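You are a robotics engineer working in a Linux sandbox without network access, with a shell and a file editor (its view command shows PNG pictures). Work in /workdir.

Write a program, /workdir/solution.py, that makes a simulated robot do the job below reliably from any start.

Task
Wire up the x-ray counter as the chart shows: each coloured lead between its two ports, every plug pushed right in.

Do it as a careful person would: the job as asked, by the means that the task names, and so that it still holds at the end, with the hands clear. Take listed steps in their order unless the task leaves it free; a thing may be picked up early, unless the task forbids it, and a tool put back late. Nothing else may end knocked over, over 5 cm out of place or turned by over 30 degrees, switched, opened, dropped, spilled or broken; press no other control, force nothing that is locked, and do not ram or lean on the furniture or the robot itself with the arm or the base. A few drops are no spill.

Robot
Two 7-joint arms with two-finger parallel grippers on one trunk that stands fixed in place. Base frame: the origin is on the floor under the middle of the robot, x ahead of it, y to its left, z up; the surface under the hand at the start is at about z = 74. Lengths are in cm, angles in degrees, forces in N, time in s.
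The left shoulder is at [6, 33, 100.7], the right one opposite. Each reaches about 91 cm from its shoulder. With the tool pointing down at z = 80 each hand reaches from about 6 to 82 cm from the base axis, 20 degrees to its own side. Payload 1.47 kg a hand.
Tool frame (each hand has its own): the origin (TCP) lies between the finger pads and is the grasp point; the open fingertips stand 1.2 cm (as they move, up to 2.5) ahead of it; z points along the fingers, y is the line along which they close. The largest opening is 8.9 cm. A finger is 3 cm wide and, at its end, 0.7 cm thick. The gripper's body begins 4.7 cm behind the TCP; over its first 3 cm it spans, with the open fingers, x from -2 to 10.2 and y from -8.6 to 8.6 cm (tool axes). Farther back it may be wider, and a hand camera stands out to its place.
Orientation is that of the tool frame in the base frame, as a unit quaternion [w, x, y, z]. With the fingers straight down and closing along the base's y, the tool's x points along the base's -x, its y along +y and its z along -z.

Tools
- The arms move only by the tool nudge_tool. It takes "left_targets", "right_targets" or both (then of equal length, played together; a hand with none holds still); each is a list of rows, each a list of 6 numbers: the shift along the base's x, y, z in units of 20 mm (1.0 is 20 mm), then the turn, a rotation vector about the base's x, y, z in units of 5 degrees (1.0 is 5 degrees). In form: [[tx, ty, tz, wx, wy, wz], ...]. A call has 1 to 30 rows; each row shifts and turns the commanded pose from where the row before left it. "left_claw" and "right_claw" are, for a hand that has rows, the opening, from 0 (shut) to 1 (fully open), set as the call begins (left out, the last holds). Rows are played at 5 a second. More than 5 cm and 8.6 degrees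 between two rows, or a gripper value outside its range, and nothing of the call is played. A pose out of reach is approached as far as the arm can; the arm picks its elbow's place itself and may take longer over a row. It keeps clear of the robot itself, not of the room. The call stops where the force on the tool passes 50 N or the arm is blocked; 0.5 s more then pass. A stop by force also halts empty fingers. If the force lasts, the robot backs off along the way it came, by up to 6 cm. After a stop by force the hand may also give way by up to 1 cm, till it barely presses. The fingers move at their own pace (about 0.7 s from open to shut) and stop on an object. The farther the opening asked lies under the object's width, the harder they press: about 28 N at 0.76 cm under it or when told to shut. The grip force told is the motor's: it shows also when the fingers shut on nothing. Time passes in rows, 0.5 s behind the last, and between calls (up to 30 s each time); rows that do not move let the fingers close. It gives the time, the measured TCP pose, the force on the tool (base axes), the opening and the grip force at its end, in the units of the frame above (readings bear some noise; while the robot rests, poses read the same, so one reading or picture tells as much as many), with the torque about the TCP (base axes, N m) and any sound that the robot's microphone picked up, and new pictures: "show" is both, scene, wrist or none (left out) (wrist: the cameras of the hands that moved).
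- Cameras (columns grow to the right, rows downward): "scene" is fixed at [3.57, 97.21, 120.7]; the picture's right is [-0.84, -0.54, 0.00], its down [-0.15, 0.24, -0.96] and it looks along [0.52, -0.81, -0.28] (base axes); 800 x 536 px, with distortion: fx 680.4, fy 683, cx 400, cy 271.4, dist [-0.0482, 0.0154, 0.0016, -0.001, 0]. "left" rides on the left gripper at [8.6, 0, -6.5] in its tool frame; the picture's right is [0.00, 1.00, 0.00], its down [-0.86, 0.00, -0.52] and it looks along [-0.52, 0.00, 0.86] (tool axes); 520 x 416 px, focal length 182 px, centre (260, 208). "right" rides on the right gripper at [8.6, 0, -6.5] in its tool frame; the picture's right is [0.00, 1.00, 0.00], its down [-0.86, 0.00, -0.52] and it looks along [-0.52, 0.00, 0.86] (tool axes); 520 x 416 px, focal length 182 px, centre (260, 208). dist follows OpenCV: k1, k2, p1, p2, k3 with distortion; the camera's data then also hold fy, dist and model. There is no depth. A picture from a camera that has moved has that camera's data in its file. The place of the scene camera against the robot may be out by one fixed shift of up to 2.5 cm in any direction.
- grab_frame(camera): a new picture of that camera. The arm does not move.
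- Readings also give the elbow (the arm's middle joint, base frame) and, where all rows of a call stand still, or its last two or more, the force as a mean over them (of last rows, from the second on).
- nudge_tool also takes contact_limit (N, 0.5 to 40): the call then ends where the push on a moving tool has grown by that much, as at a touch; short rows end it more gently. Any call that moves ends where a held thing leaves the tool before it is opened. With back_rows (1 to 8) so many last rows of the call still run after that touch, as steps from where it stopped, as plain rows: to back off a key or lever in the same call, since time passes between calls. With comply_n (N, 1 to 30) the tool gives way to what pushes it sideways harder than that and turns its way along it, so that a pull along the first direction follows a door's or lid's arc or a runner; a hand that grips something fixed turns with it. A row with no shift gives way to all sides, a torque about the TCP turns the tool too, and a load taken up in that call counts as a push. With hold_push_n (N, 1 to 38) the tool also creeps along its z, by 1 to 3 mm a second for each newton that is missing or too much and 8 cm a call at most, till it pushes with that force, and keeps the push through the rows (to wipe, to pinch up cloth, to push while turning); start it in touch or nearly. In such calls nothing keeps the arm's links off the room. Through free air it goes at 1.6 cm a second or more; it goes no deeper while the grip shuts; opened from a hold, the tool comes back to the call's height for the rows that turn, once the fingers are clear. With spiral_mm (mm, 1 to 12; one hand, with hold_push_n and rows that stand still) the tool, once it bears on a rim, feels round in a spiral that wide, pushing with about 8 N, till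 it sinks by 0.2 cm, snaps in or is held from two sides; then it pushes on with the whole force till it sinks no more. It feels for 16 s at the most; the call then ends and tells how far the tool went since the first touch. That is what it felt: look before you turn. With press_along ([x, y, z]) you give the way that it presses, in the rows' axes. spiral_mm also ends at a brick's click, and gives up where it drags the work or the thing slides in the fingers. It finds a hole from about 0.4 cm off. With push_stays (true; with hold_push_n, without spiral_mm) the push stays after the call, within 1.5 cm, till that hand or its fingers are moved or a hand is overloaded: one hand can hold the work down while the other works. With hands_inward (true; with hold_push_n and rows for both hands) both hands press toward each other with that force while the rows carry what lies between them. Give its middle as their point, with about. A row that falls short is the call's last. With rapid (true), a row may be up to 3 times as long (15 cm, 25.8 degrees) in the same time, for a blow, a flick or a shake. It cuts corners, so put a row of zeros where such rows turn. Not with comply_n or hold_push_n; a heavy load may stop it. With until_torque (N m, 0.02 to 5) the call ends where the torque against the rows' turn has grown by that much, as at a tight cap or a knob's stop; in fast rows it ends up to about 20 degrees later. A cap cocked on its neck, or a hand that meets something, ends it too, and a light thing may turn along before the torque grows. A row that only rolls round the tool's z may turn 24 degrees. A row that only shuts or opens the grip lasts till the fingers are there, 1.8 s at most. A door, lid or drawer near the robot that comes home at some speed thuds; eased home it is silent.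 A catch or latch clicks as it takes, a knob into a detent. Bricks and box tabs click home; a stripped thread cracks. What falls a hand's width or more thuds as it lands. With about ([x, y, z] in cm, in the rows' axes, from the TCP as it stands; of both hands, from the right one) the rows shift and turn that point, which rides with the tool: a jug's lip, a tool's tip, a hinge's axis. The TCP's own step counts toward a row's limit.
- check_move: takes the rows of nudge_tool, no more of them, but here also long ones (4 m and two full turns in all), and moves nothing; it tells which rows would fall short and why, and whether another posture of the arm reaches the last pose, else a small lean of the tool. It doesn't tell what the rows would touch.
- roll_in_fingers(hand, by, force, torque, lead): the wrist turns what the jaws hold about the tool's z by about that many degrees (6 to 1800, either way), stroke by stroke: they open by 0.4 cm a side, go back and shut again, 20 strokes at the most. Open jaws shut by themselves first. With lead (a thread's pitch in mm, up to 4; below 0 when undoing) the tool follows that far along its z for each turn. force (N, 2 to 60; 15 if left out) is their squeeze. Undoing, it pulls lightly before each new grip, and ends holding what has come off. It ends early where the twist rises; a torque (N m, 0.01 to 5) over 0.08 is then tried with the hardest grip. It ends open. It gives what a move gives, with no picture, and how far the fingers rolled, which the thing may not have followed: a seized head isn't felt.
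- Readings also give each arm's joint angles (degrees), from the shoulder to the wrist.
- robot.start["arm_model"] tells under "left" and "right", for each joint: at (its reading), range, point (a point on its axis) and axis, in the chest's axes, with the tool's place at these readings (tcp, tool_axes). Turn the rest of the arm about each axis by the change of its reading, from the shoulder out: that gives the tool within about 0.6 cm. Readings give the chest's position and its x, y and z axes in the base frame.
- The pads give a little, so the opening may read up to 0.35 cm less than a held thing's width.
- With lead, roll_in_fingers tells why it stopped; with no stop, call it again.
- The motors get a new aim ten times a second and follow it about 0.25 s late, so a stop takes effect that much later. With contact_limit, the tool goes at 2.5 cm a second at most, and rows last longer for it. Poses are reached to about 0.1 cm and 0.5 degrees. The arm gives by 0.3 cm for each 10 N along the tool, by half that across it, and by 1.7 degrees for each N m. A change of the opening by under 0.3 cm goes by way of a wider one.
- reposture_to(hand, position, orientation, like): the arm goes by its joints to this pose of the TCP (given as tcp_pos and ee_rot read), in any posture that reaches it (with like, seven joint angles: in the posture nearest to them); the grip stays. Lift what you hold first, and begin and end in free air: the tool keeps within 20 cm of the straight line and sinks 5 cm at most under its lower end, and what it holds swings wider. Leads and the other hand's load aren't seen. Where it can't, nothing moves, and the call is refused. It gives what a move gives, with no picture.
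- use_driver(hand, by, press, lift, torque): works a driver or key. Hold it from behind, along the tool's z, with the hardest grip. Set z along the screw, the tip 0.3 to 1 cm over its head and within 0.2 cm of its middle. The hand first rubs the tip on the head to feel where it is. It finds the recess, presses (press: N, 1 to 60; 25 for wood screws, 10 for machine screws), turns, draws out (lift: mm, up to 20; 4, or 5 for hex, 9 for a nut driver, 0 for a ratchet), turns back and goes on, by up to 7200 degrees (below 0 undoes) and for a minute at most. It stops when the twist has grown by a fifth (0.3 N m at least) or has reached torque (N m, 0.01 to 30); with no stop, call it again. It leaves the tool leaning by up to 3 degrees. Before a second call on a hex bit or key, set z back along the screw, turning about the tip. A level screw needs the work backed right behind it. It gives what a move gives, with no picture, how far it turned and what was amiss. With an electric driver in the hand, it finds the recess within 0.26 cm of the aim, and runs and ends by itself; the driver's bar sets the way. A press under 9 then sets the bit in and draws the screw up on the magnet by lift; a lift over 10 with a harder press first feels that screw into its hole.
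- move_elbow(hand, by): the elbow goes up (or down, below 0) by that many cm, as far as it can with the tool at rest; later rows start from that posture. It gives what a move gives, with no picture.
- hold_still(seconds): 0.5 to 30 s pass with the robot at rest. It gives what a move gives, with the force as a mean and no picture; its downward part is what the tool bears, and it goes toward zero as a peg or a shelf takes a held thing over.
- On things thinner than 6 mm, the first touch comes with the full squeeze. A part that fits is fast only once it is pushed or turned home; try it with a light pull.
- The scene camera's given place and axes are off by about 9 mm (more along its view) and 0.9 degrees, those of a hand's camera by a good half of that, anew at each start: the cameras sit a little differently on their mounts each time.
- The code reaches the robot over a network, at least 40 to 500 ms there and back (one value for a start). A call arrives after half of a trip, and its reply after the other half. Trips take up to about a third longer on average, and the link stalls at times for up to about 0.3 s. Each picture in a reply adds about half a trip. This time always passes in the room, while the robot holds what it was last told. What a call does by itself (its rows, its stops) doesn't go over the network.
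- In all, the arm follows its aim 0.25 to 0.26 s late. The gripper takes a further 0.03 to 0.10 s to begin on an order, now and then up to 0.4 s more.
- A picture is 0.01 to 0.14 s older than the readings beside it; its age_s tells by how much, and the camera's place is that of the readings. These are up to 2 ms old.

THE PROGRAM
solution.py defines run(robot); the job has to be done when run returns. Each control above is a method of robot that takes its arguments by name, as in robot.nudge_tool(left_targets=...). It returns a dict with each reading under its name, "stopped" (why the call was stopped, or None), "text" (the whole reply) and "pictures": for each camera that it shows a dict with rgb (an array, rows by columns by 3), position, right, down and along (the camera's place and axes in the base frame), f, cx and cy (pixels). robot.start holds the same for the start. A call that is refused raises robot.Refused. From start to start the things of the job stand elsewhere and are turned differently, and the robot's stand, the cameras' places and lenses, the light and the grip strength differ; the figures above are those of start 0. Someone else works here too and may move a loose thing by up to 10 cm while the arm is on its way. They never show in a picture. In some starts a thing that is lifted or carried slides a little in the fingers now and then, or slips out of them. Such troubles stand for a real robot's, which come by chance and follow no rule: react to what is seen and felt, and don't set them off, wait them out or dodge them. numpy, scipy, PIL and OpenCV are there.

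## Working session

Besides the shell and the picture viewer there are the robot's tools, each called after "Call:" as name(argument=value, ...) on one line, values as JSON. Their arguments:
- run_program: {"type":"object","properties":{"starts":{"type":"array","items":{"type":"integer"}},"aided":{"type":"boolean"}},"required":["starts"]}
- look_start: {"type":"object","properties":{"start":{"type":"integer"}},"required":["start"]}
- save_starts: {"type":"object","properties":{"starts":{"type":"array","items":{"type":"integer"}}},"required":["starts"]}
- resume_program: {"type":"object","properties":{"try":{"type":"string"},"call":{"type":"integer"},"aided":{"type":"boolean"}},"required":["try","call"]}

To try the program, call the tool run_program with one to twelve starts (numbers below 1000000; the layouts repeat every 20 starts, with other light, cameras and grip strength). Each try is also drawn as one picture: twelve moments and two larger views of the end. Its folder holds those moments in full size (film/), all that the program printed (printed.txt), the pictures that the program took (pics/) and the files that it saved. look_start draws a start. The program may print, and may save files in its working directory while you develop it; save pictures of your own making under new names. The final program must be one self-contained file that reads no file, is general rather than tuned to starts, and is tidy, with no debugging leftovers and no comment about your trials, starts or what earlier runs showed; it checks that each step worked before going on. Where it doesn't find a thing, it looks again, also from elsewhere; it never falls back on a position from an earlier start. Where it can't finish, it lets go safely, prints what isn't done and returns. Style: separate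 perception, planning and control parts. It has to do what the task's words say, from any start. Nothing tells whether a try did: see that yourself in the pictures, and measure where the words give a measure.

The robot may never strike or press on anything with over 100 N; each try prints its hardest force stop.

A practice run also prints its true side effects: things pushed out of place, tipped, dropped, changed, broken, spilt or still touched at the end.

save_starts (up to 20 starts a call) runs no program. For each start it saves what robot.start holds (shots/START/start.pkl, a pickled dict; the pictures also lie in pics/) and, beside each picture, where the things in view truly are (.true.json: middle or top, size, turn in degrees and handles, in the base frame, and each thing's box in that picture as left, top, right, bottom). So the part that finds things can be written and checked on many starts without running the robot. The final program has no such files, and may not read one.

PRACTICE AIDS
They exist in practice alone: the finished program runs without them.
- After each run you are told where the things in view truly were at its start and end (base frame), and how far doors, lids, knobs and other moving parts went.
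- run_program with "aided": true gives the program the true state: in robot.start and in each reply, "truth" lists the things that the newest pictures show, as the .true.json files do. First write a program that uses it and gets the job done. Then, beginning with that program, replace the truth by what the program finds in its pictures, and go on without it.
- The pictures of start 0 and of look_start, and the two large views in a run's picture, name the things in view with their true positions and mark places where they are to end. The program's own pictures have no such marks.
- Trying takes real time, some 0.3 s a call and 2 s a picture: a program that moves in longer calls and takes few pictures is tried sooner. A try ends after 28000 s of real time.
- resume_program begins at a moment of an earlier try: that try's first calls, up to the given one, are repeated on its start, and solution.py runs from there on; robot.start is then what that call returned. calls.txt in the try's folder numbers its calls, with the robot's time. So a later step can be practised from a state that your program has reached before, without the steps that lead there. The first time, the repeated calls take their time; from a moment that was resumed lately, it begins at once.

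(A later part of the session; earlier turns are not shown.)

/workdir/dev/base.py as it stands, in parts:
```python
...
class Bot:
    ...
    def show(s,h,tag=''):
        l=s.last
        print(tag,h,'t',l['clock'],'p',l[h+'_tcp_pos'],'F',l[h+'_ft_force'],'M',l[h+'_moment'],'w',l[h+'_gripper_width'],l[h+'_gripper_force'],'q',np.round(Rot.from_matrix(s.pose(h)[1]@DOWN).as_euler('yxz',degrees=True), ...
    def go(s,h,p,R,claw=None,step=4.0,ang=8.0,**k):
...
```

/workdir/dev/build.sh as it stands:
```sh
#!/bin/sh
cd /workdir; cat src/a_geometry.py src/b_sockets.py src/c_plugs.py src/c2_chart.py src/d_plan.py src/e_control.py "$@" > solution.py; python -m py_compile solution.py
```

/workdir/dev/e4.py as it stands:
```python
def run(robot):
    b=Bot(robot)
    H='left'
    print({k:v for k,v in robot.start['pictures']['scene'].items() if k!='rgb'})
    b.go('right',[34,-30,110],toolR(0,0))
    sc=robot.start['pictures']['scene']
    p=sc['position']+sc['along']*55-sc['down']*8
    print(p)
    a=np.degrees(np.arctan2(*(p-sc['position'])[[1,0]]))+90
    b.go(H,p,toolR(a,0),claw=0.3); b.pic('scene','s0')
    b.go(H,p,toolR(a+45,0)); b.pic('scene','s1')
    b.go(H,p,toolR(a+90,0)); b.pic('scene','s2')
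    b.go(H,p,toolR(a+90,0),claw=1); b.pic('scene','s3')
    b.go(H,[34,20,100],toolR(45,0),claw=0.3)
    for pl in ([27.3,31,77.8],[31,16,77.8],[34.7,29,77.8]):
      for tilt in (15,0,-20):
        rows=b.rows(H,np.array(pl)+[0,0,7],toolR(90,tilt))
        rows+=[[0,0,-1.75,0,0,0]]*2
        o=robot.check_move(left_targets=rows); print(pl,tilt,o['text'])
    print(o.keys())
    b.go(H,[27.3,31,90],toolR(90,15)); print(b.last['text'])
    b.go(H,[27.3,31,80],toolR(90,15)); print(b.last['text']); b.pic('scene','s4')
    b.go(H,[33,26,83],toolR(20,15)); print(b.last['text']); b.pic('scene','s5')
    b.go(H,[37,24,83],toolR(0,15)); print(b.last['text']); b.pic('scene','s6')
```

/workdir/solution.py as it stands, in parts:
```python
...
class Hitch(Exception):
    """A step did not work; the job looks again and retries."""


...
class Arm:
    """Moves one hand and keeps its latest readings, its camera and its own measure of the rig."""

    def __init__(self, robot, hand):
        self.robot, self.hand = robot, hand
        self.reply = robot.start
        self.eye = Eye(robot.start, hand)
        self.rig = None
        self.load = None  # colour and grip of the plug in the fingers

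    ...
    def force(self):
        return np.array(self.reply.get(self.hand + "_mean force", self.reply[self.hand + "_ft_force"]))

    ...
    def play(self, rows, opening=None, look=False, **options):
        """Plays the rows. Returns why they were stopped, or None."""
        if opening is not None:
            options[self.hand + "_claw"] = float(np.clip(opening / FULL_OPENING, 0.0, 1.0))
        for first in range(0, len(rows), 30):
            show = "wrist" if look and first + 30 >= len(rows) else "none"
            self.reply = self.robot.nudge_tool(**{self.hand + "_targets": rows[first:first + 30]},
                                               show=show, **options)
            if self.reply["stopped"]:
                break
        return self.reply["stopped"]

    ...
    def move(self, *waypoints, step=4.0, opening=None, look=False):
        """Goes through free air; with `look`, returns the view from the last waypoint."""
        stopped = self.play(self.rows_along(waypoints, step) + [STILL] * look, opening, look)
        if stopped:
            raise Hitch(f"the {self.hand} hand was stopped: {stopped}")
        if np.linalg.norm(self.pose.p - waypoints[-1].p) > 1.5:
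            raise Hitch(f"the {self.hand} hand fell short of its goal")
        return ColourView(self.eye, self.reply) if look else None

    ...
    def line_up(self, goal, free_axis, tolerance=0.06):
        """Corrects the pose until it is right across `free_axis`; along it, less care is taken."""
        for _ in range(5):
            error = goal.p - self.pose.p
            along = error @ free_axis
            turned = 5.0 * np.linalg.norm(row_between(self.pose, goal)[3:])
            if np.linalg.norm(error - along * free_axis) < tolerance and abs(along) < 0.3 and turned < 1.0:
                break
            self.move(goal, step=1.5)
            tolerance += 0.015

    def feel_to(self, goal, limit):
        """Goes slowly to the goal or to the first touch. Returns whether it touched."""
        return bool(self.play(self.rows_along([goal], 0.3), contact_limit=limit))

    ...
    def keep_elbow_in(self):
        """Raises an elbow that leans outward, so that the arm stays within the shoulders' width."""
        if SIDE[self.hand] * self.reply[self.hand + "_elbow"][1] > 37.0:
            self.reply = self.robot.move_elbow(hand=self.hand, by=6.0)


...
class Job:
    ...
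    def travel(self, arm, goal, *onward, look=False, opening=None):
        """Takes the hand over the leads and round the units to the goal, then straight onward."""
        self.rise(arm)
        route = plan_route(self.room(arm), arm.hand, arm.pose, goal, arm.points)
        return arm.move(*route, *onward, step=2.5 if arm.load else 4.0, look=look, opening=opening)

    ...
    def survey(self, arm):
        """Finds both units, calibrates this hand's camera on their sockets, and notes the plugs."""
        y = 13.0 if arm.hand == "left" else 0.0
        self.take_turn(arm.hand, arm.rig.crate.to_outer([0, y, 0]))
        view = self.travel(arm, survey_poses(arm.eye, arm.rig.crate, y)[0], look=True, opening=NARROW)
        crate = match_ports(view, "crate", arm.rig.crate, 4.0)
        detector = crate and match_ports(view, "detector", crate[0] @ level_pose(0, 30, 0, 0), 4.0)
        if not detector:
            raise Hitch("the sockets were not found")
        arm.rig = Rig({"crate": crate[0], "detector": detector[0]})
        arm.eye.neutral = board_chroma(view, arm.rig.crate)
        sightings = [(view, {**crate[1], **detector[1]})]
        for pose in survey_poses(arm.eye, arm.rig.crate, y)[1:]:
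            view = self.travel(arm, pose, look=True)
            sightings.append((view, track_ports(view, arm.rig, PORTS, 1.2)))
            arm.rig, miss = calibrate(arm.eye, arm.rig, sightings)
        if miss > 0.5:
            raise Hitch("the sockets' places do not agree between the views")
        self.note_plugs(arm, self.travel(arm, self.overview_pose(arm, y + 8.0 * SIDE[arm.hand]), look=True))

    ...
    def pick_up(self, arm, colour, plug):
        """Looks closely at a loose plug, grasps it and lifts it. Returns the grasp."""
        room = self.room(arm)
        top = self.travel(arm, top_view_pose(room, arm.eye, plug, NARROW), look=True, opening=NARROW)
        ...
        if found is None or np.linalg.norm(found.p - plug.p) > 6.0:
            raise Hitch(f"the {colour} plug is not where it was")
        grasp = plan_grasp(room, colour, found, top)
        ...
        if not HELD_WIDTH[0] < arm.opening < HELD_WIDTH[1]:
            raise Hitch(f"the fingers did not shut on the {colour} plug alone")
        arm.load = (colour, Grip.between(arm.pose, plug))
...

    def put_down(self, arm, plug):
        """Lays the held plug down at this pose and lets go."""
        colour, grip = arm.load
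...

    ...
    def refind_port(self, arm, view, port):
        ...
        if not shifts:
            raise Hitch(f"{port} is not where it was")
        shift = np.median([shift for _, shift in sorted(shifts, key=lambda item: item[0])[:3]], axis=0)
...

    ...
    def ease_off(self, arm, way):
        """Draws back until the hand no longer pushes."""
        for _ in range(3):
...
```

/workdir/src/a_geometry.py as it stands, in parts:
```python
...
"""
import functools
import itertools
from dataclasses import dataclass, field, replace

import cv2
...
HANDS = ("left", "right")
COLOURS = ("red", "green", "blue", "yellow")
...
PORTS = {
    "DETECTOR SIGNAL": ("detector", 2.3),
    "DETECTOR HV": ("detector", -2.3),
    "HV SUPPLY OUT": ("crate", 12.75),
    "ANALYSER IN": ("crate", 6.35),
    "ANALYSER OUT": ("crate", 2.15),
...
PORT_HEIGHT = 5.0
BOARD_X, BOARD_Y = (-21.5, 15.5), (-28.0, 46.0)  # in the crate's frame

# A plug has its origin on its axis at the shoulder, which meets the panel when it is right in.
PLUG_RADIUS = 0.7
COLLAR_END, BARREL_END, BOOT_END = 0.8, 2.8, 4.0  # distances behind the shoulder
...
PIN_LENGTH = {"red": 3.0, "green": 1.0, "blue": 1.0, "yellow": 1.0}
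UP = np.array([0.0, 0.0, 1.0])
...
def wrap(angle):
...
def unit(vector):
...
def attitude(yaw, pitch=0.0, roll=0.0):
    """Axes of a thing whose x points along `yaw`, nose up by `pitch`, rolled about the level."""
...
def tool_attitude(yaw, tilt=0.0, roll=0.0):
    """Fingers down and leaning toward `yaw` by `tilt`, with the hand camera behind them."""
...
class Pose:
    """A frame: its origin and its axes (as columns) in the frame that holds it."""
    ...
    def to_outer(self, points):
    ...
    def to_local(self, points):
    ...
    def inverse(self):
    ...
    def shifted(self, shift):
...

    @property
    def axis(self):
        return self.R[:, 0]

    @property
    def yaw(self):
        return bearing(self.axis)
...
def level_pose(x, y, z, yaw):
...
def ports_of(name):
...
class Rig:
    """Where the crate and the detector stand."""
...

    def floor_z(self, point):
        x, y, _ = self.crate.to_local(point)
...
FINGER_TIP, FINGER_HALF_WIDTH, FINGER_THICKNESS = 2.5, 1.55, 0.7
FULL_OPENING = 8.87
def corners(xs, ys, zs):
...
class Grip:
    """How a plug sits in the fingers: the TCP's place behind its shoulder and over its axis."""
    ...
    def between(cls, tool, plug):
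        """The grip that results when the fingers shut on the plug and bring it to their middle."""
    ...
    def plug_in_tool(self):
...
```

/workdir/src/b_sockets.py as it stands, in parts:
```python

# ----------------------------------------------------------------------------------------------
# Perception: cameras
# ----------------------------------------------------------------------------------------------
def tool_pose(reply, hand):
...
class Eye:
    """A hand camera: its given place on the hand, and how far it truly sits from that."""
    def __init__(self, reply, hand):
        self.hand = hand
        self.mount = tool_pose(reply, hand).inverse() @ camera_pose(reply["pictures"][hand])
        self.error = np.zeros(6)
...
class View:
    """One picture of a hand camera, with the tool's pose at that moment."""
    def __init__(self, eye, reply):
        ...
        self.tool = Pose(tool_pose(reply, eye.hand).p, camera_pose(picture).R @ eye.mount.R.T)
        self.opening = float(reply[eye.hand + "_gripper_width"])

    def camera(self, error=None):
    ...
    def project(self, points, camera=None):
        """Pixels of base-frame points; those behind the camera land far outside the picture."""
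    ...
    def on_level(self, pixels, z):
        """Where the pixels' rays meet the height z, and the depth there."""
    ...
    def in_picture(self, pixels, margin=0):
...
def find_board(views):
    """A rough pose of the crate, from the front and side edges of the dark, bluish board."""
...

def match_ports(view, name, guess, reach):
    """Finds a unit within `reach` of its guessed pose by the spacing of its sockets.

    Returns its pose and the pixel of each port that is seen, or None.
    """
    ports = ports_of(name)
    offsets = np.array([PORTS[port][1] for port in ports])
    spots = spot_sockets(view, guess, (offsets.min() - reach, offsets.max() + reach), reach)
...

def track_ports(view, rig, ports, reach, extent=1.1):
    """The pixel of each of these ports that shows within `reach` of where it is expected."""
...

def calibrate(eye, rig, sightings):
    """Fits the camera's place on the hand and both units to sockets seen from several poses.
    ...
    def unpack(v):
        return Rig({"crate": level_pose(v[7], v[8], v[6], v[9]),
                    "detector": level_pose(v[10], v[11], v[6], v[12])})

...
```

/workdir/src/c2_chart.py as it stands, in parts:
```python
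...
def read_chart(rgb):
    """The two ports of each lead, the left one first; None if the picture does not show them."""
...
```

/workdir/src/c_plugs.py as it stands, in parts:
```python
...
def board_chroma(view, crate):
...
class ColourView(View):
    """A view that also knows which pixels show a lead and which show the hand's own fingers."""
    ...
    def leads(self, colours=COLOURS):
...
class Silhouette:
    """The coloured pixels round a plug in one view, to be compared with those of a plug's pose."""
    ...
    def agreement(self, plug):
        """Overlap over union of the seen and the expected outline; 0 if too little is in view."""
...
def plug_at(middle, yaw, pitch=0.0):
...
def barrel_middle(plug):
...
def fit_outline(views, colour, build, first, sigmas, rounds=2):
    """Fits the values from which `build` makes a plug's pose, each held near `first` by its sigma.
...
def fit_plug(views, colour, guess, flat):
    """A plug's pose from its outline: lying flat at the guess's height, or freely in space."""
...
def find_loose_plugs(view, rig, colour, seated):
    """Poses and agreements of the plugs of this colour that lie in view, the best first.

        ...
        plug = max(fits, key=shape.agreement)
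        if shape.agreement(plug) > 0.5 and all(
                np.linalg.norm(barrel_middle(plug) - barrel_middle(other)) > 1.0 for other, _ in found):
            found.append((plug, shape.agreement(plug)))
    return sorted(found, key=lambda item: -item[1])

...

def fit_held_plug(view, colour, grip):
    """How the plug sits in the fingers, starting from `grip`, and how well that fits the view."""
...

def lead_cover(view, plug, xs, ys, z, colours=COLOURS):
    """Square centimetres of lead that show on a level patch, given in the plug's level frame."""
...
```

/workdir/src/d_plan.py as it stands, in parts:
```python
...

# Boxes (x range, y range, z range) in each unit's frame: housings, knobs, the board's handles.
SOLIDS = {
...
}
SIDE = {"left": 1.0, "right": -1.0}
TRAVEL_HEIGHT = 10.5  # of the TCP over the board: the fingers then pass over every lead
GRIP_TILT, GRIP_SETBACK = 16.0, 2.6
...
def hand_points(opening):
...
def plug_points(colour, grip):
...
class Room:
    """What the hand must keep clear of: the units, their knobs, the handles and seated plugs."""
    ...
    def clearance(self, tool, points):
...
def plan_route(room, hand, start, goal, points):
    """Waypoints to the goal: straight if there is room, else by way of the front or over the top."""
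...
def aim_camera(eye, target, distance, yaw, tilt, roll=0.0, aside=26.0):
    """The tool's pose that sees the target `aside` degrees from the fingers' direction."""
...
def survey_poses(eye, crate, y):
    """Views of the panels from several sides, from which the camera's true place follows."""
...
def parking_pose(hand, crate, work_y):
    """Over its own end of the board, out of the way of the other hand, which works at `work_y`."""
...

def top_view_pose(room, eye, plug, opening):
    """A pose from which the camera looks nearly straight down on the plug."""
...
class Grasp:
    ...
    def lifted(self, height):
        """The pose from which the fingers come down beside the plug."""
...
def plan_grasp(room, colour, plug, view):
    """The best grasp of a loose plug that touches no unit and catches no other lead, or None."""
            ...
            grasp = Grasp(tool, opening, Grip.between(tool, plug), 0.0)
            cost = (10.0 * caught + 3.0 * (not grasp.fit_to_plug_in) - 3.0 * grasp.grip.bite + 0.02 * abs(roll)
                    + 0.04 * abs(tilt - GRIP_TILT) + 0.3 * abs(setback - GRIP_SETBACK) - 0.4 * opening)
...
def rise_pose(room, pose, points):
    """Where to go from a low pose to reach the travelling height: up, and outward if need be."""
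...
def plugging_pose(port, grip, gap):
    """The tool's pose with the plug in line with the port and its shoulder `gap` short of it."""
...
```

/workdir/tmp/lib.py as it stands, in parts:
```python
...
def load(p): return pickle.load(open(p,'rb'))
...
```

```bash
cd /workdir; python - <<'EOF'
p='src/a_geometry.py'; s=open(p).read()
s=s.replace("import functools\nimport itertools\nfrom dataclasses import dataclass, field, replace","import functools\nimport itertools\nfrom collections import Counter\nfrom dataclasses import dataclass, replace")
s=s.replace('''    def floor_z(self, point):''','''    def y_of(self, pose):
        """How far to the left of the crate's middle the pose is."""
        return float(self.crate.to_local(pose.p)[1])

    def floor_z(self, point):''')
open(p,'w').write(s)

p='src/b_sockets.py'; s=open(p).read()
s=s.replace('''def match_ports(view, name, guess, reach):
    """Finds a unit within `reach` of its guessed pose by the spacing of its sockets.

    Returns its pose and the pixel of each port that is seen, or None.
    """
    ports = ports_of(name)
    offsets''','''def match_ports(view, ports, guess, reach):
    """Finds a unit within `reach` of its guessed pose by the spacing of these empty ports.

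    Returns its pose and the pixel of each port that is seen, or None.
    """
    offsets''')
s=s.replace('''def track_ports(''','''def find_unit(view, ports, guess):
    """Like match_ports, but searches outward from the guess by more than a hand's width."""
    for x, y in sorted(itertools.product((0, -5, 5, -10, 10), repeat=2), key=np.linalg.norm):
        found = match_ports(view, ports, guess @ level_pose(x, y, 0, 0), 4.0)
        if found:
            return found
    return None


def track_ports(''')
s=s.replace('''def calibrate(''','''def port_shift(view, rig, port, reach):
    """The level shift of an empty port from where it is expected, or None if it does not show.

    Only the socket's middle is compared, as the fingers or a held plug may hide its ring.
    """
    pixel = track_ports(view, rig, [port], reach, extent=0.55).get(port)
    expected = rig.port(port).p
    return None if pixel is None else view.on_level(pixel, expected[2])[0] - expected


def calibrate(''')
open(p,'w').write(s)

p='src/c_plugs.py'; s=open(p).read()
old=s[s.index('def fit_held_plug'):s.index('def lead_cover')]
new='''def fit_loose_plug(views, colour, guess, floor):
    """A loose plug's pose from several views, the first from above; None if they do not agree.

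    The plug may lie flat, or be raised and tilted by a cable.
    """
    sight = views[0].camera().p - barrel_middle(guess)
    guesses = [guess.shifted(sight * height / sight[2]) for height in np.arange(0.0, 5.0, 0.7)]
    start = max(guesses, key=lambda pose: Silhouette(views[1], colour, pose).agreement(pose))
    plug, agreements = fit_plug(views, colour, start, flat=False)
    x, y, z = barrel_middle(plug)
    if abs(plug.pitch) < 2.0 and z < floor + PLUG_RADIUS + 0.12:
        plug, agreements = fit_plug(views, colour, plug_at([x, y, floor + PLUG_RADIUS], plug.yaw), flat=True)
    return plug if sorted(agreements)[-2] > 0.65 and agreements[-1] > 0.5 else None


def sits_as_gripped(view, colour, grip):
    """Whether the plug in the fingers shows where the grip says it is."""
    def build(v):
        return view.tool @ Grip(*v[:3]).plug_in_tool.shifted([0.0, v[3], 0.0])

    values = [grip.setback, grip.height, grip.tilt, 0.0]
    plug, (agreement,) = fit_outline([view], colour, build, values, [0.3, 0.15, 5.0, 0.1], rounds=3)
    seen = Grip.between(view.tool, plug)
    moved = view.project(barrel_middle(plug))[1] - view.project(barrel_middle(build(values)))[1]
    return (agreement > 0.7 and abs(moved) < 2.2 and abs(seen.tilt - grip.tilt) < 9.0
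            and abs(seen.setback - grip.setback) < 0.45)


def shows_port(view, socket):
    """Whether a plug in this socket would show well enough to be measured."""
    ends = socket.to_outer(corners((0.0, -BOOT_END), (-1.0, 1.0), (0.0,)))
    pixels = np.round(view.project(ends)).astype(int)
    sight = view.camera().p - socket.p
    return (view.in_picture(pixels, 4).all() and not view.hand[pixels[:, 1], pixels[:, 0]].any()
            and np.linalg.norm(sight) < 36.0 and unit(sight)[2] > 0.7)


def plug_gap(view, colour, socket):
    """How far the plug in this socket is from being right in; None if there is none."""
    def build(v):
        return socket @ Pose(np.array([-v[0], v[1], 0.0]), attitude(0.0, v[2]))

    guesses = [[gap, 0.0, 0.0] for gap in np.arange(0.0, PIN_LENGTH[colour], 0.6)]
    first = max(guesses, key=lambda v: Silhouette(view, colour, build(v)).agreement(build(v)))
    plug, (agreement,) = fit_outline([view], colour, build, first, [1.0, 0.3, 2.0])
    gap = -socket.to_local(plug.p)[0]
    return gap if agreement > 0.6 and gap < PIN_LENGTH[colour] + 0.2 else None


'''
s=s.replace(old,new)
s=s.replace('''        if shape.agreement(plug) > 0.5 and all(
                np.linalg.norm(barrel_middle(plug) - barrel_middle(other)) > 1.0 for other, _ in found):
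            found.append((plug, shape.agreement(plug)))
    return sorted(found, key=lambda item: -item[1])''','''        if shape.agreement(plug) > 0.5 and not rig.covers(barrel_middle(plug)) and all(
                np.linalg.norm(barrel_middle(plug) - barrel_middle(other)) > 1.0 for other, _ in found):
            found.append((plug, shape.agreement(plug)))
    return [plug for plug, _ in sorted(found, key=lambda item: -item[1])]''')
s=s.replace('"""Poses and agreements of the plugs of this colour that lie in view, the best first.','"""Poses of the plugs of this colour that lie in view, the clearest first.')
open(p,'w').write(s)

p='src/a_geometry.py'; s=open(p).read()
s=s.replace('''# A plug has its origin''','''# Boxes (x range, y range, z range) in each unit's frame: its housing first, then knobs, foot, handles.
SOLIDS = {
    "crate": [((0, 14), (-18, 18), (0, 16)),
              *(((-1.2, 0), (y - 1.1, y + 1.1), (9.9, 12.1)) for y in (12.75, 4.25, -4.25)),
              *(((-8.2, 2.2), (y - 0.8, y + 0.8), (0, 2.0)) for y in (44.5, -26.5))],
    "detector": [((0, 13), (-4.5, 4.5), (0, 10.6)), ((-1, 13), (-6, 6), (0, 1.0))],
}

# A plug has its origin''')
s=s.replace('''    def floor_z(self, point):''','''    def covers(self, point):
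        """Whether the point lies within a unit's housing, seen from above."""
        for name, ((xs, ys, _), *_) in SOLIDS.items():
            x, y, _ = self.units[name].to_local(point)
            if xs[0] < x < xs[1] and ys[0] < y < ys[1]:
                return True
        return False

    def floor_z(self, point):''')
s=s.replace('''BOARD_X, BOARD_Y = (-21.5, 15.5), (-28.0, 46.0)  # in the crate's frame
''','''BOARD_X, BOARD_Y = (-21.5, 15.5), (-28.0, 46.0)  # in the crate's frame
DETECTOR_Y = 30.0  # where on the board the search for the detector begins
''')
open(p,'w').write(s)

p='src/d_plan.py'; s=open(p).read()
s=s[:s.index('# Boxes (x range')]+s[s.index('SIDE = {'):]
old=s[s.index('def top_view_pose'):s.index('# ----------------------------------------------------------------------------------------------\n# Planning: grasps')]
new='''def chart_poses(eye, crate):
    """Views over the units of the back of the table, where a chart can stand."""
    return [aim_camera(eye, crate.to_outer([30.0, y, 17.0]), distance, crate.yaw + yaw, 42.0, aside=18.0)
            for y, distance, yaw in ((42, 40, 12), (36, 48, 0), (50, 38, 25), (15, 46, -10), (-10, 50, -25))]


def overview_pose(eye, crate, y, x=-14.0):
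    """From high above: the board's front part and the plugs in the panels."""
    return aim_camera(eye, crate.to_outer([x, y, 0.0]), 29.0, crate.yaw, -10.0, aside=10.0)


def plug_view_pose(room, eye, plug, opening, sideways):
    """A pose from which the camera looks down on the plug from that far to its freer side."""
    middle, outward = barrel_middle(plug), -room.rig.crate.axis
    across = plug.R[:, 1] * np.sign(plug.R[:, 1] @ (outward + 0.2 * SIDE[eye.hand] * room.rig.crate.R[:, 1]))
    poses = [aim_camera(eye, middle + sideways * across + back * outward, height, plug.yaw, 0.0, aside=0.0)
             for height, back in ((17, 0), (17, 2), (17, 4), (18, 7), (22, 4), (28, 0))]
    return next((pose for pose in poses if room.clearance(pose, hand_points(opening)) > 1.0), poses[-1])


'''
s=s.replace(old,new)
s+='''

def pressing_pose(port, gap):
    """The tool's pose with the fingers' front corners astride the boot, `gap` behind a seated barrel."""
    corner = tool_attitude(0.0, GRIP_TILT) @ [-FINGER_HALF_WIDTH, 0.0, FINGER_TIP]
    return plugging_pose(port, Grip(BARREL_END + corner[0], -corner[2], GRIP_TILT), gap)


def plan_resting_place(rig, view, colour, y):
    """A pose on the board near `y`, facing the panels and clear of the other leads."""
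    others = [other for other in COLOURS if other != colour]

    def place(x, shift):
        return rig.crate @ level_pose(x, y + shift, PLUG_RADIUS, 0.0)

    def cost(spot):
        cover = lead_cover(view, place(*spot), (-6.0, PIN_LENGTH[colour]), (-2.2, 2.2), rig.board_z + 0.3, others)
        return cover + 0.05 * abs(spot[0] + 9.0) + 0.05 * abs(spot[1])

    return place(*min(itertools.product((-7.0, -9.0, -11.0, -13.0), np.arange(-6.0, 6.1, 1.5)), key=cost))


# ----------------------------------------------------------------------------------------------
# Planning: the order of the work
# ----------------------------------------------------------------------------------------------

# Along the crate's y: where each hand can pick a plug up, and where it can push one in.
PICKING_RANGE = {"left": (-24.0, 60.0), "right": (-36.0, 34.0)}
PLUGGING_RANGE = {"left": (-9.0, 45.0), "right": (-30.0, 22.0)}


def within(value, bounds):
    return min(bounds) < value < max(bounds)


def other_hand(hand):
    return HANDS[1 - HANDS.index(hand)]


def nearer_hand(y):
    return "left" if y > 5.0 else "right"


@dataclass(frozen=True, eq=False)
class Errand:
    """A loose plug and the port it belongs in, with their places along the crate's y."""
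    colour: str
    plug: Pose
    port: str
    plug_y: float
    port_y: float
    hand: str


def choose_hand(rig, plug):
    """The hand whose wrist turns the short way from the plug's direction to that of the ports."""
    yaw, y = wrap(plug.yaw - rig.crate.yaw), rig.y_of(plug)
    hand = "left" if yaw > 0 else "right"
    return hand if 20.0 < abs(yaw) < 150.0 and within(y, PICKING_RANGE[hand]) else nearer_hand(y)


def list_errands(rig, colour, ports, plugs):
    """Pairs a lead's loose plugs with its empty ports so that its ends do not cross."""
    def errand(plug, port):
        return Errand(colour, plug, port, rig.y_of(plug), rig.y_of(rig.port(port)), choose_hand(rig, plug))

    pairings = ([errand(*pair) for pair in zip(plugs, order)] for order in itertools.permutations(ports))
    return min(pairings, key=lambda errands: sum((e.plug_y - e.port_y) ** 2 for e in errands))


def snags(errand, errands):
    """How many other plugs would have to be carried across this cable once it hangs from its port."""
    return sum(other.colour != errand.colour and within(errand.port_y, (other.plug_y, other.port_y))
               for other in errands)


def total_snags(errands):
    """The snags that are left when the errands are done in the best order."""
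    if not errands:
        return 0
    first = min(errands, key=lambda errand: snags(errand, errands))
    return snags(first, errands) + total_snags([errand for errand in errands if errand is not first])


def plan_drag(errands):
    """A plug and the shift along y by which to draw its whole lead out of the others' way, or None."""
    best = (total_snags(errands), 0.0, None)
    for pulled, trailing in itertools.permutations(errands, 2):
        way = np.sign(pulled.plug_y - trailing.plug_y)
        shift = trailing.port_y - 1.5 * way - trailing.plug_y
        if (pulled.colour == trailing.colour and shift * way > 3.0
                and within(pulled.plug_y + shift, PICKING_RANGE[pulled.hand])):
            after = [replace(e, plug_y=e.plug_y + shift * (e.colour == pulled.colour)) for e in errands]
            if (total_snags(after), abs(shift)) < best[:2]:
                best = (total_snags(after), abs(shift), (pulled, shift))
    return best[2]


def next_errand(errands, failures, hand):
    """One that snags least; among those the light detector comes last, and the hand at work goes on."""
    return min(errands, key=lambda errand: (failures[errand.port] // 4, snags(errand, errands),
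                                            PORTS[errand.port][0] == "detector", errand.hand != hand,
                                            -abs(errand.plug_y - errand.port_y)))
'''
open(p,'w').write(s)
EOF
cat > src/e_control.py <<'EOF'


# ----------------------------------------------------------------------------------------------
# Control: one arm
# ----------------------------------------------------------------------------------------------

STILL = [0.0] * 6
NARROW = 2.5  # the opening with which an empty hand travels
ASTRIDE = 0.85  # the opening that clears a plug's boot, but not its barrel
HELD_WIDTH = (1.05, 1.56)
ARM_STIFFNESS = 20.0  # N per cm, toward the panel
ARM_SAG = 0.25  # cm that the hand would sink for each cm of push toward the panel


class Hitch(Exception):
    """A step did not work; the job looks again and retries."""


def row_between(a, b):
    spin = Rotation.from_matrix(b.R @ a.R.T).as_rotvec(degrees=True)
    return [float(value) for value in (*(b.p - a.p) / 2.0, *spin / 5.0)]


class Arm:
    """Moves one hand and keeps its latest readings, its camera and its own measure of the rig."""

    def __init__(self, robot, hand):
        self.robot, self.hand = robot, hand
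        self.reply = robot.start
        self.eye = Eye(robot.start, hand)
        self.rig = None
        self.load = None  # colour and grip of the plug in the fingers
        self.sounds = Counter()

    @property
    def pose(self):
        return tool_pose(self.reply, self.hand)

    @property
    def opening(self):
        return float(self.reply[self.hand + "_gripper_width"])

    @property
    def force(self):
        return np.array(self.reply.get(self.hand + "_mean force", self.reply[self.hand + "_ft_force"]))

    @property
    def points(self):
        points = hand_points(round(self.opening * 4) / 4)
        return points if self.load is None else np.vstack([points, plug_points(*self.load)])

    def play(self, rows, opening=None, look=False, **options):
        """Plays the rows. Returns why they were stopped, or None."""
        if opening is not None:
            options[self.hand + "_claw"] = float(np.clip(opening / FULL_OPENING, 0.0, 1.0))
        for first in range(0, len(rows), 30):
            show = "wrist" if look and first + 30 >= len(rows) else "none"
            self.reply = self.robot.nudge_tool(**{self.hand + "_targets": rows[first:first + 30]},
                                               show=show, **options)
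            heard = " ".join(line for line in self.reply["text"].splitlines() if line.startswith("heard"))
            self.sounds.update(sound for sound in ("snap", "pop") if sound in heard)
            if self.reply["stopped"]:
                break
        return self.reply["stopped"]

    def rows_along(self, waypoints, step):
        rows, last = [], self.pose
        for waypoint in waypoints:
            if np.abs(row_between(last, waypoint)).max() > 0.005:
                for pose in between(self.hand, last, waypoint, step, min(8.0, 2.4 * step)):
                    rows.append(row_between(last, pose))
                    last = pose
                rows.append(STILL)
        return rows + [STILL]

    def move(self, *waypoints, step=4.0, opening=None, look=False):
        """Goes through free air; with `look`, returns the view from the last waypoint."""
        stopped = self.play(self.rows_along(waypoints, step) + [STILL] * look, opening, look)
        if stopped:
            raise Hitch(f"the {self.hand} hand was stopped: {stopped}")
        if np.linalg.norm(self.pose.p - waypoints[-1].p) > 1.5:
            raise Hitch(f"the {self.hand} hand fell short of its goal")
        return ColourView(self.eye, self.reply) if look else None

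    def line_up(self, goal, free_axis, tolerance=0.06):
        """Corrects the pose until it is right across `free_axis`; along it, less care is taken."""
        for _ in range(5):
            error = goal.p - self.pose.p
            along = error @ free_axis
            turned = 5.0 * np.linalg.norm(row_between(self.pose, goal)[3:])
            if np.linalg.norm(error - along * free_axis) < tolerance and abs(along) < 0.3 and turned < 1.0:
                break
            self.move(goal, step=1.5)
            tolerance += 0.015

    def feel_to(self, goal, limit, step=0.3):
        """Goes slowly to the goal or to the first touch."""
        self.play(self.rows_along([goal], step), contact_limit=limit)

    def push(self, way, force, **options):
        """Pushes level along `way`, starting in touch or nearly."""
        along = [float(value) for value in unit(way + ARM_SAG * UP)]
        self.play([STILL] * 12, hold_push_n=force, press_along=along, **options)

    def ease_off(self, way):
        """Draws back until the hand no longer pushes."""
        for _ in range(3):
            push = -self.force @ way
            if push < 4.0:
                break
            back = self.pose.shifted(-(way + ARM_SAG * UP) * push / ARM_STIFFNESS / 2)
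            self.play([row_between(self.pose, back)] * 2 + [STILL] * 3)

    def set_opening(self, opening):
        self.play([STILL] * 2, opening)

    def let_go(self):
        self.load = None
        self.set_opening(NARROW)

    def keep_elbow_in(self):
        """Raises an elbow that leans outward, so that the arm stays within the shoulders' width."""
        if SIDE[self.hand] * self.reply[self.hand + "_elbow"][1] > 37.0:
            self.reply = self.robot.move_elbow(hand=self.hand, by=6.0)


# ----------------------------------------------------------------------------------------------
# Control: what is known of the leads
# ----------------------------------------------------------------------------------------------

RIGHT_IN = 0.3  # a plug that shows farther out of its socket than this is pressed again


class Progress:
    """The chart's wiring, the plugs that are in their ports, and where the others lie."""

    def __init__(self):
        self.wiring = {}  # colour: its two ports
        self.gaps = {}  # port with a plug in it: how far that plug last showed from right in
        self.fast = set()  # ports whose plugs are known to be right in
        self.loose = {colour: [] for colour in COLOURS}
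        self.failures = Counter()

    def filled(self, colour):
        return [port for port in self.wiring[colour] if port in self.gaps]

    def empty(self, colour):
        return [port for port in self.wiring[colour] if port not in self.gaps]

    def unfinished(self):
        return [(colour, port) for colour, ports in self.wiring.items() for port in ports if port not in self.fast]

    def lost(self):
        return [colour for colour in COLOURS if len(self.loose[colour]) < len(self.empty(colour))]

    def forget(self, colour, plug):
        self.loose[colour] = [other for other in self.loose[colour] if other is not plug]

    def note_ports(self, view, rig):
        for colour, ports in self.wiring.items():
            for port in (port for port in ports if shows_port(view, rig.port(port))):
                gap = plug_gap(view, colour, rig.port(port))
                if gap is None or gap > RIGHT_IN:
                    self.fast.discard(port)
                if gap is None:
                    self.gaps.pop(port, None)
                else:
                    self.gaps[port] = gap

    def note_plugs(self, view, rig, colour):
        """Updates the places of this colour's loose plugs, and returns those that are in view."""
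        count = len(self.empty(colour))
        seen = find_loose_plugs(view, rig, colour, self.filled(colour))[:count] if count else []
        for plug in seen:
            nearest = min(self.loose[colour], key=lambda other: np.linalg.norm(other.p - plug.p), default=None)
            if nearest is not None and np.linalg.norm(nearest.p - plug.p) < 15.0:
                self.forget(colour, nearest)
        self.loose[colour] = (seen + self.loose[colour])[:count]
        return seen

    def errands(self, rig):
        return [errand for colour in COLOURS
                for errand in list_errands(rig, colour, self.empty(colour), self.loose[colour])]


# ----------------------------------------------------------------------------------------------
# Control: the job
# ----------------------------------------------------------------------------------------------

MOST_STEPS, MOST_FAILURES, MOST_DRAGS, MOST_SEARCHES = 60, 9, 3, 4
PUSH_FORCE, PRESS_FORCE = 20.0, 22.0


class Job:
    def __init__(self, robot):
        self.robot = robot
        self.troubles = (Hitch, robot.Refused)
        self.arms = {hand: Arm(robot, hand) for hand in HANDS}
        self.arm = self.arms["left"]  # the one at work
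        self.progress = Progress()
        self.drags = self.searches = 0

    # Moving about

    def room(self, arm):
        return Room(arm.rig, self.progress.gaps)

    def travel(self, arm, goal, *onward, look=False, opening=None):
        """Takes the hand over the leads and round the units to the goal, then straight onward."""
        room = self.room(arm)
        if arm.pose.p[2] < arm.rig.board_z + TRAVEL_HEIGHT - 0.5:
            arm.move(rise_pose(room, arm.pose, arm.points), step=2.0)
        route = plan_route(room, arm.hand, arm.pose, goal, arm.points)
        return arm.move(*route, *onward, step=2.5 if arm.load else 4.0, look=look, opening=opening)

    def descend(self, arm, goal, **options):
        """Travels to a low pose by way of the place above it."""
        return self.travel(arm, rise_pose(self.room(arm), goal, arm.points), goal, **options)

    def park(self, arm, work_y):
        goal = parking_pose(arm.hand, arm.rig.crate, work_y)
        if np.linalg.norm(goal.p - arm.pose.p) > 3.0:
            self.travel(arm, goal, opening=NARROW)
            arm.keep_elbow_in()

    def take_turn(self, hand, *ys):
        """Parks the other hand clear of these places along the crate, and returns this one's arm."""
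        self.park(self.arms[other_hand(hand)], min(ys) if hand == "left" else max(ys))
        self.arm = self.arms[hand]
        return self.arm

    # Looking

    def find_rig(self):
        """Finds the board, from other places too if need be, and has each hand survey it."""
        views = [View(arm.eye, self.robot.start) for arm in self.arms.values()]
        self.arms["right"].keep_elbow_in()
        for back, out in ((8.0, 6.0), (-6.0, 14.0), (0.0, 0.0)):
            crate = find_board(views)
            for arm in self.arms.values():
                arm.rig = Rig({"crate": crate, "detector": crate @ level_pose(0, DETECTOR_Y, 0, 0)})
            try:
                self.survey(self.take_turn("right", 0.0), 0.0)
                self.survey(self.take_turn("left", 13.0), 13.0)
                return
            except self.troubles as trouble:
                print(f"Looking again: {trouble}.")
            views = [self.travel(arm, tool_pose(self.robot.start, hand).shifted([-back, SIDE[hand] * out, 0]),
                                 look=True) for hand, arm in self.arms.items()]
        raise Hitch("the counter was not found")

    def survey(self, arm, y):
        """Finds both units, and calibrates this hand's camera on their sockets."""
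        view = self.travel(arm, survey_poses(arm.eye, arm.rig.crate, y)[0], look=True, opening=NARROW)
        crate = find_unit(view, ports_of("crate"), arm.rig.crate)
        detector = crate and find_unit(view, ports_of("detector"), crate[0] @ level_pose(0, DETECTOR_Y, 0, 0))
        if not detector:
            raise Hitch("the sockets were not found")
        arm.rig = Rig({"crate": crate[0], "detector": detector[0]})
        arm.eye.neutral = board_chroma(view, arm.rig.crate)
        sightings = [(view, {**crate[1], **detector[1]})]
        for pose in survey_poses(arm.eye, arm.rig.crate, y)[1:]:
            view = self.travel(arm, pose, look=True)
            sightings.append((view, track_ports(view, arm.rig, PORTS, 1.2)))
            arm.rig, miss = calibrate(arm.eye, arm.rig, sightings)
        if miss > 0.5 or min(len(seen) for _, seen in sightings) < 4:
            raise Hitch("the sockets' places do not agree between the views")

    def read_wiring(self):
        """Reads the chart in one picture after another, until two agree."""
        arm = self.take_turn("left", 13.0)
        views = (self.travel(arm, pose, look=True).rgb for pose in chart_poses(arm.eye, arm.rig.crate))
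        readings = []
        for rgb in itertools.chain([self.robot.start["pictures"]["scene"]["rgb"]], views):
            reading = read_chart(rgb)
            if reading in readings:
                return reading
            if reading:
                readings.append(reading)
        if len(readings) != 1:
            raise Hitch("the chart could not be read")
        return readings[0]

    def look_over(self, arm, y, x=-14.0):
        """Looks down on the board and notes the plugs, both in the ports and loose."""
        self.take_turn(arm.hand, y)
        view = self.travel(arm, overview_pose(arm.eye, arm.rig.crate, y, x), look=True)
        self.progress.note_ports(view, arm.rig)
        for colour in COLOURS:
            self.progress.note_plugs(view, arm.rig, colour)

    def search(self):
        """Looks from one place after another until every plug is accounted for."""
        spots = [(y, x) for x in (-14.0, -24.0, -8.0) for y in sorted((20.0, 42.0, -2.0, -20.0),
                 key=lambda y: nearer_hand(y) != self.arm.hand)]
        for y, x in spots:
            self.look_over(self.arms[nearer_hand(y)], y, x)
            if not self.progress.lost():
                return
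        self.searches += 1

    def refind_units(self, arm):
        """Looks whether a unit has been moved, and if so tells both arms its new place."""
        y = 13.0 if arm.hand == "left" else 0.0
        self.take_turn(arm.hand, y)
        view = self.travel(arm, survey_poses(arm.eye, arm.rig.crate, y)[0], look=True)
        for name, known in list(arm.rig.units.items()):
            empty = [port for port in ports_of(name) if port not in self.progress.gaps]
            found = known
            if len(empty) > 1:
                found = (find_unit(view, empty, known) or [known])[0]
            elif empty and (shift := port_shift(view, arm.rig, empty[0], 1.5)) is not None:
                found = known.shifted(shift)
            if np.linalg.norm(found.p - known.p) > 0.5:
                for each in self.arms.values():
                    each.rig.units[name] = each.rig.units[name] @ known.inverse() @ found

    # Handling a plug

    def measure_plug(self, arm, colour, expected):
        """Looks at a loose plug from above, from the side and from close by. Returns it and its grasp."""
        room = self.room(arm)
        top = self.travel(arm, plug_view_pose(room, arm.eye, expected, NARROW, 2.0), look=True, opening=NARROW)
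        self.progress.forget(colour, expected)
        seen = self.progress.note_plugs(top, arm.rig, colour)
        flat = min(seen, key=lambda other: np.linalg.norm(other.p - expected.p), default=None)
        if flat is None or np.linalg.norm(flat.p - expected.p) > 6.0 or abs(wrap(flat.yaw - expected.yaw)) > 45.0:
            raise Hitch(f"the {colour} plug is not where it was")
        self.progress.forget(colour, flat)
        views = [top]

        def refit(view):
            views.append(view)
            plug = fit_loose_plug(views, colour, flat, arm.rig.floor_z(barrel_middle(flat)))
            if plug is None:
                raise Hitch(f"the views of the {colour} plug do not agree")
            grasp = plan_grasp(room, colour, plug, top)
            if grasp is None:
                raise Hitch(f"there is no room to grasp the {colour} plug")
            return plug, grasp

        _, grasp = refit(self.travel(arm, plug_view_pose(room, arm.eye, flat, NARROW, 11.0), look=True))
        return refit(self.descend(arm, grasp.lifted(3.0), look=True, opening=grasp.opening))

    def pick_up(self, arm, colour, expected):
        """Grasps a loose plug and lifts it. Returns the pose in which it lay."""
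        plug, grasp = self.measure_plug(arm, colour, expected)
        arm.move(grasp.lifted(1.3), step=1.5, opening=grasp.opening)
        arm.line_up(grasp.lifted(1.3), UP, 0.12)
        arm.feel_to(grasp.tool, 4.0)
        arm.set_opening(0.0)
        if not within(arm.opening, HELD_WIDTH):
            arm.set_opening(grasp.opening)
            arm.move(grasp.lifted(2.0), step=1.0)
            raise Hitch(f"the fingers did not shut on the {colour} plug alone")
        arm.load = (colour, Grip.between(arm.pose, plug))
        arm.move(grasp.lifted(2.0), step=1.0)
        return plug

    def put_down(self, arm, plug):
        """Lays the held plug down at this pose and lets go."""
        goal = plug @ arm.load[1].tool_in_plug
        self.descend(arm, goal.shifted(1.5 * UP))
        arm.feel_to(goal.shifted(-0.2 * UP), 3.0)
        arm.let_go()

    def lay_aside(self, arm):
        """Lays whatever the fingers still hold on a free part of the board."""
        if arm.load and arm.opening > 0.25:
            crate, y = arm.rig.crate, float(np.clip(arm.rig.y_of(arm.pose), -16.0, 34.0))
            view = self.travel(arm, Pose(crate.to_outer([-13.0, y, 12.0]), tool_attitude(crate.yaw)), look=True)
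            self.put_down(arm, plan_resting_place(arm.rig, view, arm.load[0], y))
        elif arm.load:
            arm.let_go()

    def drag(self, errand, shift):
        """Draws a whole lead along the board by one of its plugs."""
        arm = self.take_turn(errand.hand, errand.plug_y, errand.plug_y + shift)
        plug = self.pick_up(arm, errand.colour, errand.plug)
        x, y, _ = barrel_middle(plug) + shift * arm.rig.crate.R[:, 1]
        self.progress.loose[errand.colour] = []
        self.put_down(arm, plug_at([x, y, arm.rig.floor_z([x, y, 0.0]) + PLUG_RADIUS], plug.yaw))
        self.look_over(arm, errand.plug_y - 0.5 * shift)

    def line_up_with_port(self, arm, port):
        """Brings the held plug's pin close in front of the socket. Returns the socket's pose."""
        colour, grip = arm.load
        view = self.descend(arm, plugging_pose(arm.rig.port(port), grip, PIN_LENGTH[colour] + 2.0), look=True)
        if not (within(arm.opening, HELD_WIDTH) and sits_as_gripped(view, colour, grip)):
            raise Hitch(f"the {colour} plug has slid in the fingers")
        shift = port_shift(view, arm.rig, port, 0.8)
        if shift is None:
            raise Hitch(f"{port} is not where it was")
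        arm.rig.units[PORTS[port][0]] = arm.rig.units[PORTS[port][0]].shifted(shift)
        socket = arm.rig.port(port)
        arm.line_up(plugging_pose(socket, grip, PIN_LENGTH[colour] + 0.6), socket.axis)
        return socket

    def plug_in(self, arm, port):
        """Feels the held plug's pin into the socket, pushes it home and lets go."""
        socket = self.line_up_with_port(arm, port)
        colour, grip = arm.load
        home, start = plugging_pose(socket, grip, 0.0), arm.pose

        def entered():
            return (home.p - arm.pose.p) @ socket.axis < PIN_LENGTH[colour] - 0.35

        arm.sounds["snap"] = 0
        arm.feel_to(home, 4.0, step=0.15)
        if not entered() and within(arm.opening, HELD_WIDTH):
            arm.play([STILL] * 5, hold_push_n=10.0, spiral_mm=6.0, press_along=socket.axis.tolist())
        if not entered():
            arm.ease_off(socket.axis)
            arm.move(start.shifted(-1.5 * socket.axis), step=1.0)
            raise Hitch(f"the {colour} plug did not find its way into {port}")
        arm.push(socket.axis, PUSH_FORCE)
        self.leave_port(arm, port)
        if arm.sounds["snap"]:
            self.progress.fast.add(port)

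    def leave_port(self, arm, port):
        axis = arm.rig.port(port).axis
        arm.ease_off(axis)
        arm.let_go()
        self.progress.gaps[port] = 0.0
        arm.move(arm.pose.shifted(-1.0 * axis + 3.0 * UP), step=1.0)

    def connect(self, errand):
        arm = self.take_turn(errand.hand, errand.plug_y, errand.port_y)
        self.pick_up(arm, errand.colour, errand.plug)
        if not (arm.load[1].suits_plugging and within(errand.port_y, PLUGGING_RANGE[arm.hand])):
            raise Hitch(f"the {errand.colour} plug needs another grip")
        self.plug_in(arm, errand.port)
        self.look_over(arm, 0.5 * errand.port_y + 4.5 + 4.0 * SIDE[arm.hand])

    def press_home(self, port):
        """Presses a plug that is in its socket by the back of its barrel, where it cannot slip."""
        y = self.arm.rig.y_of(self.arm.rig.port(port))
        arm = self.take_turn(self.arm.hand if within(y, PLUGGING_RANGE[self.arm.hand]) else nearer_hand(y), y)
        socket = arm.rig.port(port)
        behind = pressing_pose(socket, max(self.progress.gaps[port], 0.0) + 0.6)
        self.descend(arm, behind.shifted(2.5 * UP), opening=NARROW)
        arm.feel_to(behind, 4.0)
        arm.line_up(behind, socket.axis, 0.1)
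        arm.set_opening(ASTRIDE)
        arm.sounds["snap"] = 0
        arm.feel_to(pressing_pose(socket, 0.0), 4.0, step=0.15)
        arm.push(socket.axis, PRESS_FORCE)
        gap = (pressing_pose(socket, 0.0).p - arm.pose.p) @ socket.axis
        self.leave_port(arm, port)
        if arm.sounds["snap"] or gap < RIGHT_IN:
            self.progress.fast.add(port)
        self.look_over(arm, 0.5 * y + 4.5 + 4.0 * SIDE[arm.hand])

    # The whole job

    def step(self):
        """Does the next piece of work. Returns False if there is none."""
        progress = self.progress
        if sum(arm.sounds.pop("pop", 0) for arm in self.arms.values()):
            progress.fast.clear()
        unpressed = [port for port in progress.gaps
                     if port not in progress.fast and progress.failures[port] < MOST_FAILURES]
        if unpressed:
            progress.failures[unpressed[0]] += 1
            self.press_home(unpressed[0])
            return True
        if progress.lost() and self.searches < MOST_SEARCHES:
            self.search()
        errands = [errand for errand in progress.errands(self.arm.rig)
                   if progress.failures[errand.port] < MOST_FAILURES]
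        if not errands:
            return bool(progress.lost()) and self.searches < MOST_SEARCHES
        drag = self.drags < MOST_DRAGS and plan_drag(errands)
        if drag:
            self.drags += 1
            self.drag(*drag)
        else:
            errand = next_errand(errands, progress.failures, self.arm.hand)
            progress.failures[errand.port] += 1
            self.connect(errand)
        return True

    def recover(self):
        """Frees the hand after a hitch, and looks at how things stand now."""
        arm = self.arm
        try:
            self.lay_aside(arm)
            y = float(np.clip(arm.rig.y_of(arm.pose), -20.0, 42.0))
            self.refind_units(arm)
            self.look_over(arm, y)
        except self.troubles as trouble:
            print(f"Letting go: {trouble}.")
            arm.let_go()

    def wire_up(self):
        """Works until nothing is left to do, and a last look at all ports confirms that."""
        self.find_rig()
        self.progress.wiring = self.read_wiring()
        checked = False
        for _ in range(MOST_STEPS):
            try:
                if self.step():
                    checked = False
                elif checked:
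                    return
                else:
                    for y in (22.0, -2.0):
                        self.look_over(self.arms[nearer_hand(y)], y)
                    checked = True
            except self.troubles as trouble:
                print(f"Trying again: {trouble}.")
                self.recover()

    def withdraw(self):
        """Leaves both hands empty and clear of the leads."""
        for arm in (self.arm, self.arms[other_hand(self.arm.hand)]):
            try:
                if arm.rig is not None:
                    self.lay_aside(arm)
                    self.park(arm, 9.0)
            except self.troubles as trouble:
                print(f"The {arm.hand} hand is not parked: {trouble}.")
                arm.let_go()

    def report(self):
        if not self.progress.wiring:
            print("Not done: no lead is plugged in.")
        elif not self.progress.unfinished():
            print("Done: all four leads are right in their ports.")
        for colour, port in self.progress.unfinished():
            print(f"Not done: the {colour} lead is not right in {port}.")


def run(robot):
    job = Job(robot)
    try:
        job.wire_up()
    except job.troubles as trouble:
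        print(f"Giving up: {trouble}.")
    finally:
        job.withdraw()
        job.report()
EOF
python - <<'EOF'
p='/workdir/src/d_plan.py'; s=open(p).read()
s=s.replace('''
    @property
    def fit_to_plug_in(self):
        return self.grip.bite > 0.38 and self.grip.tilt > 13.5 and 2.4 < self.grip.setback < 2.9
''','')
s=s.replace("not grasp.fit_to_plug_in","not grasp.grip.suits_plugging")
open(p,'w').write(s)
p='/workdir/src/a_geometry.py'; s=open(p).read()
s+='''
    @property
    def suits_plugging(self):
        """Whether the grip is firm, and the hand stays off the panel with the plug right in."""
        return self.bite > 0.3 and self.tilt > 13.0 and 2.3 < self.setback < 3.0
'''
open(p,'w').write(s)
EOF
dev/build.sh; grep -n "^def \|^class " src/d_plan.py | wc -l
```

```text
31
```

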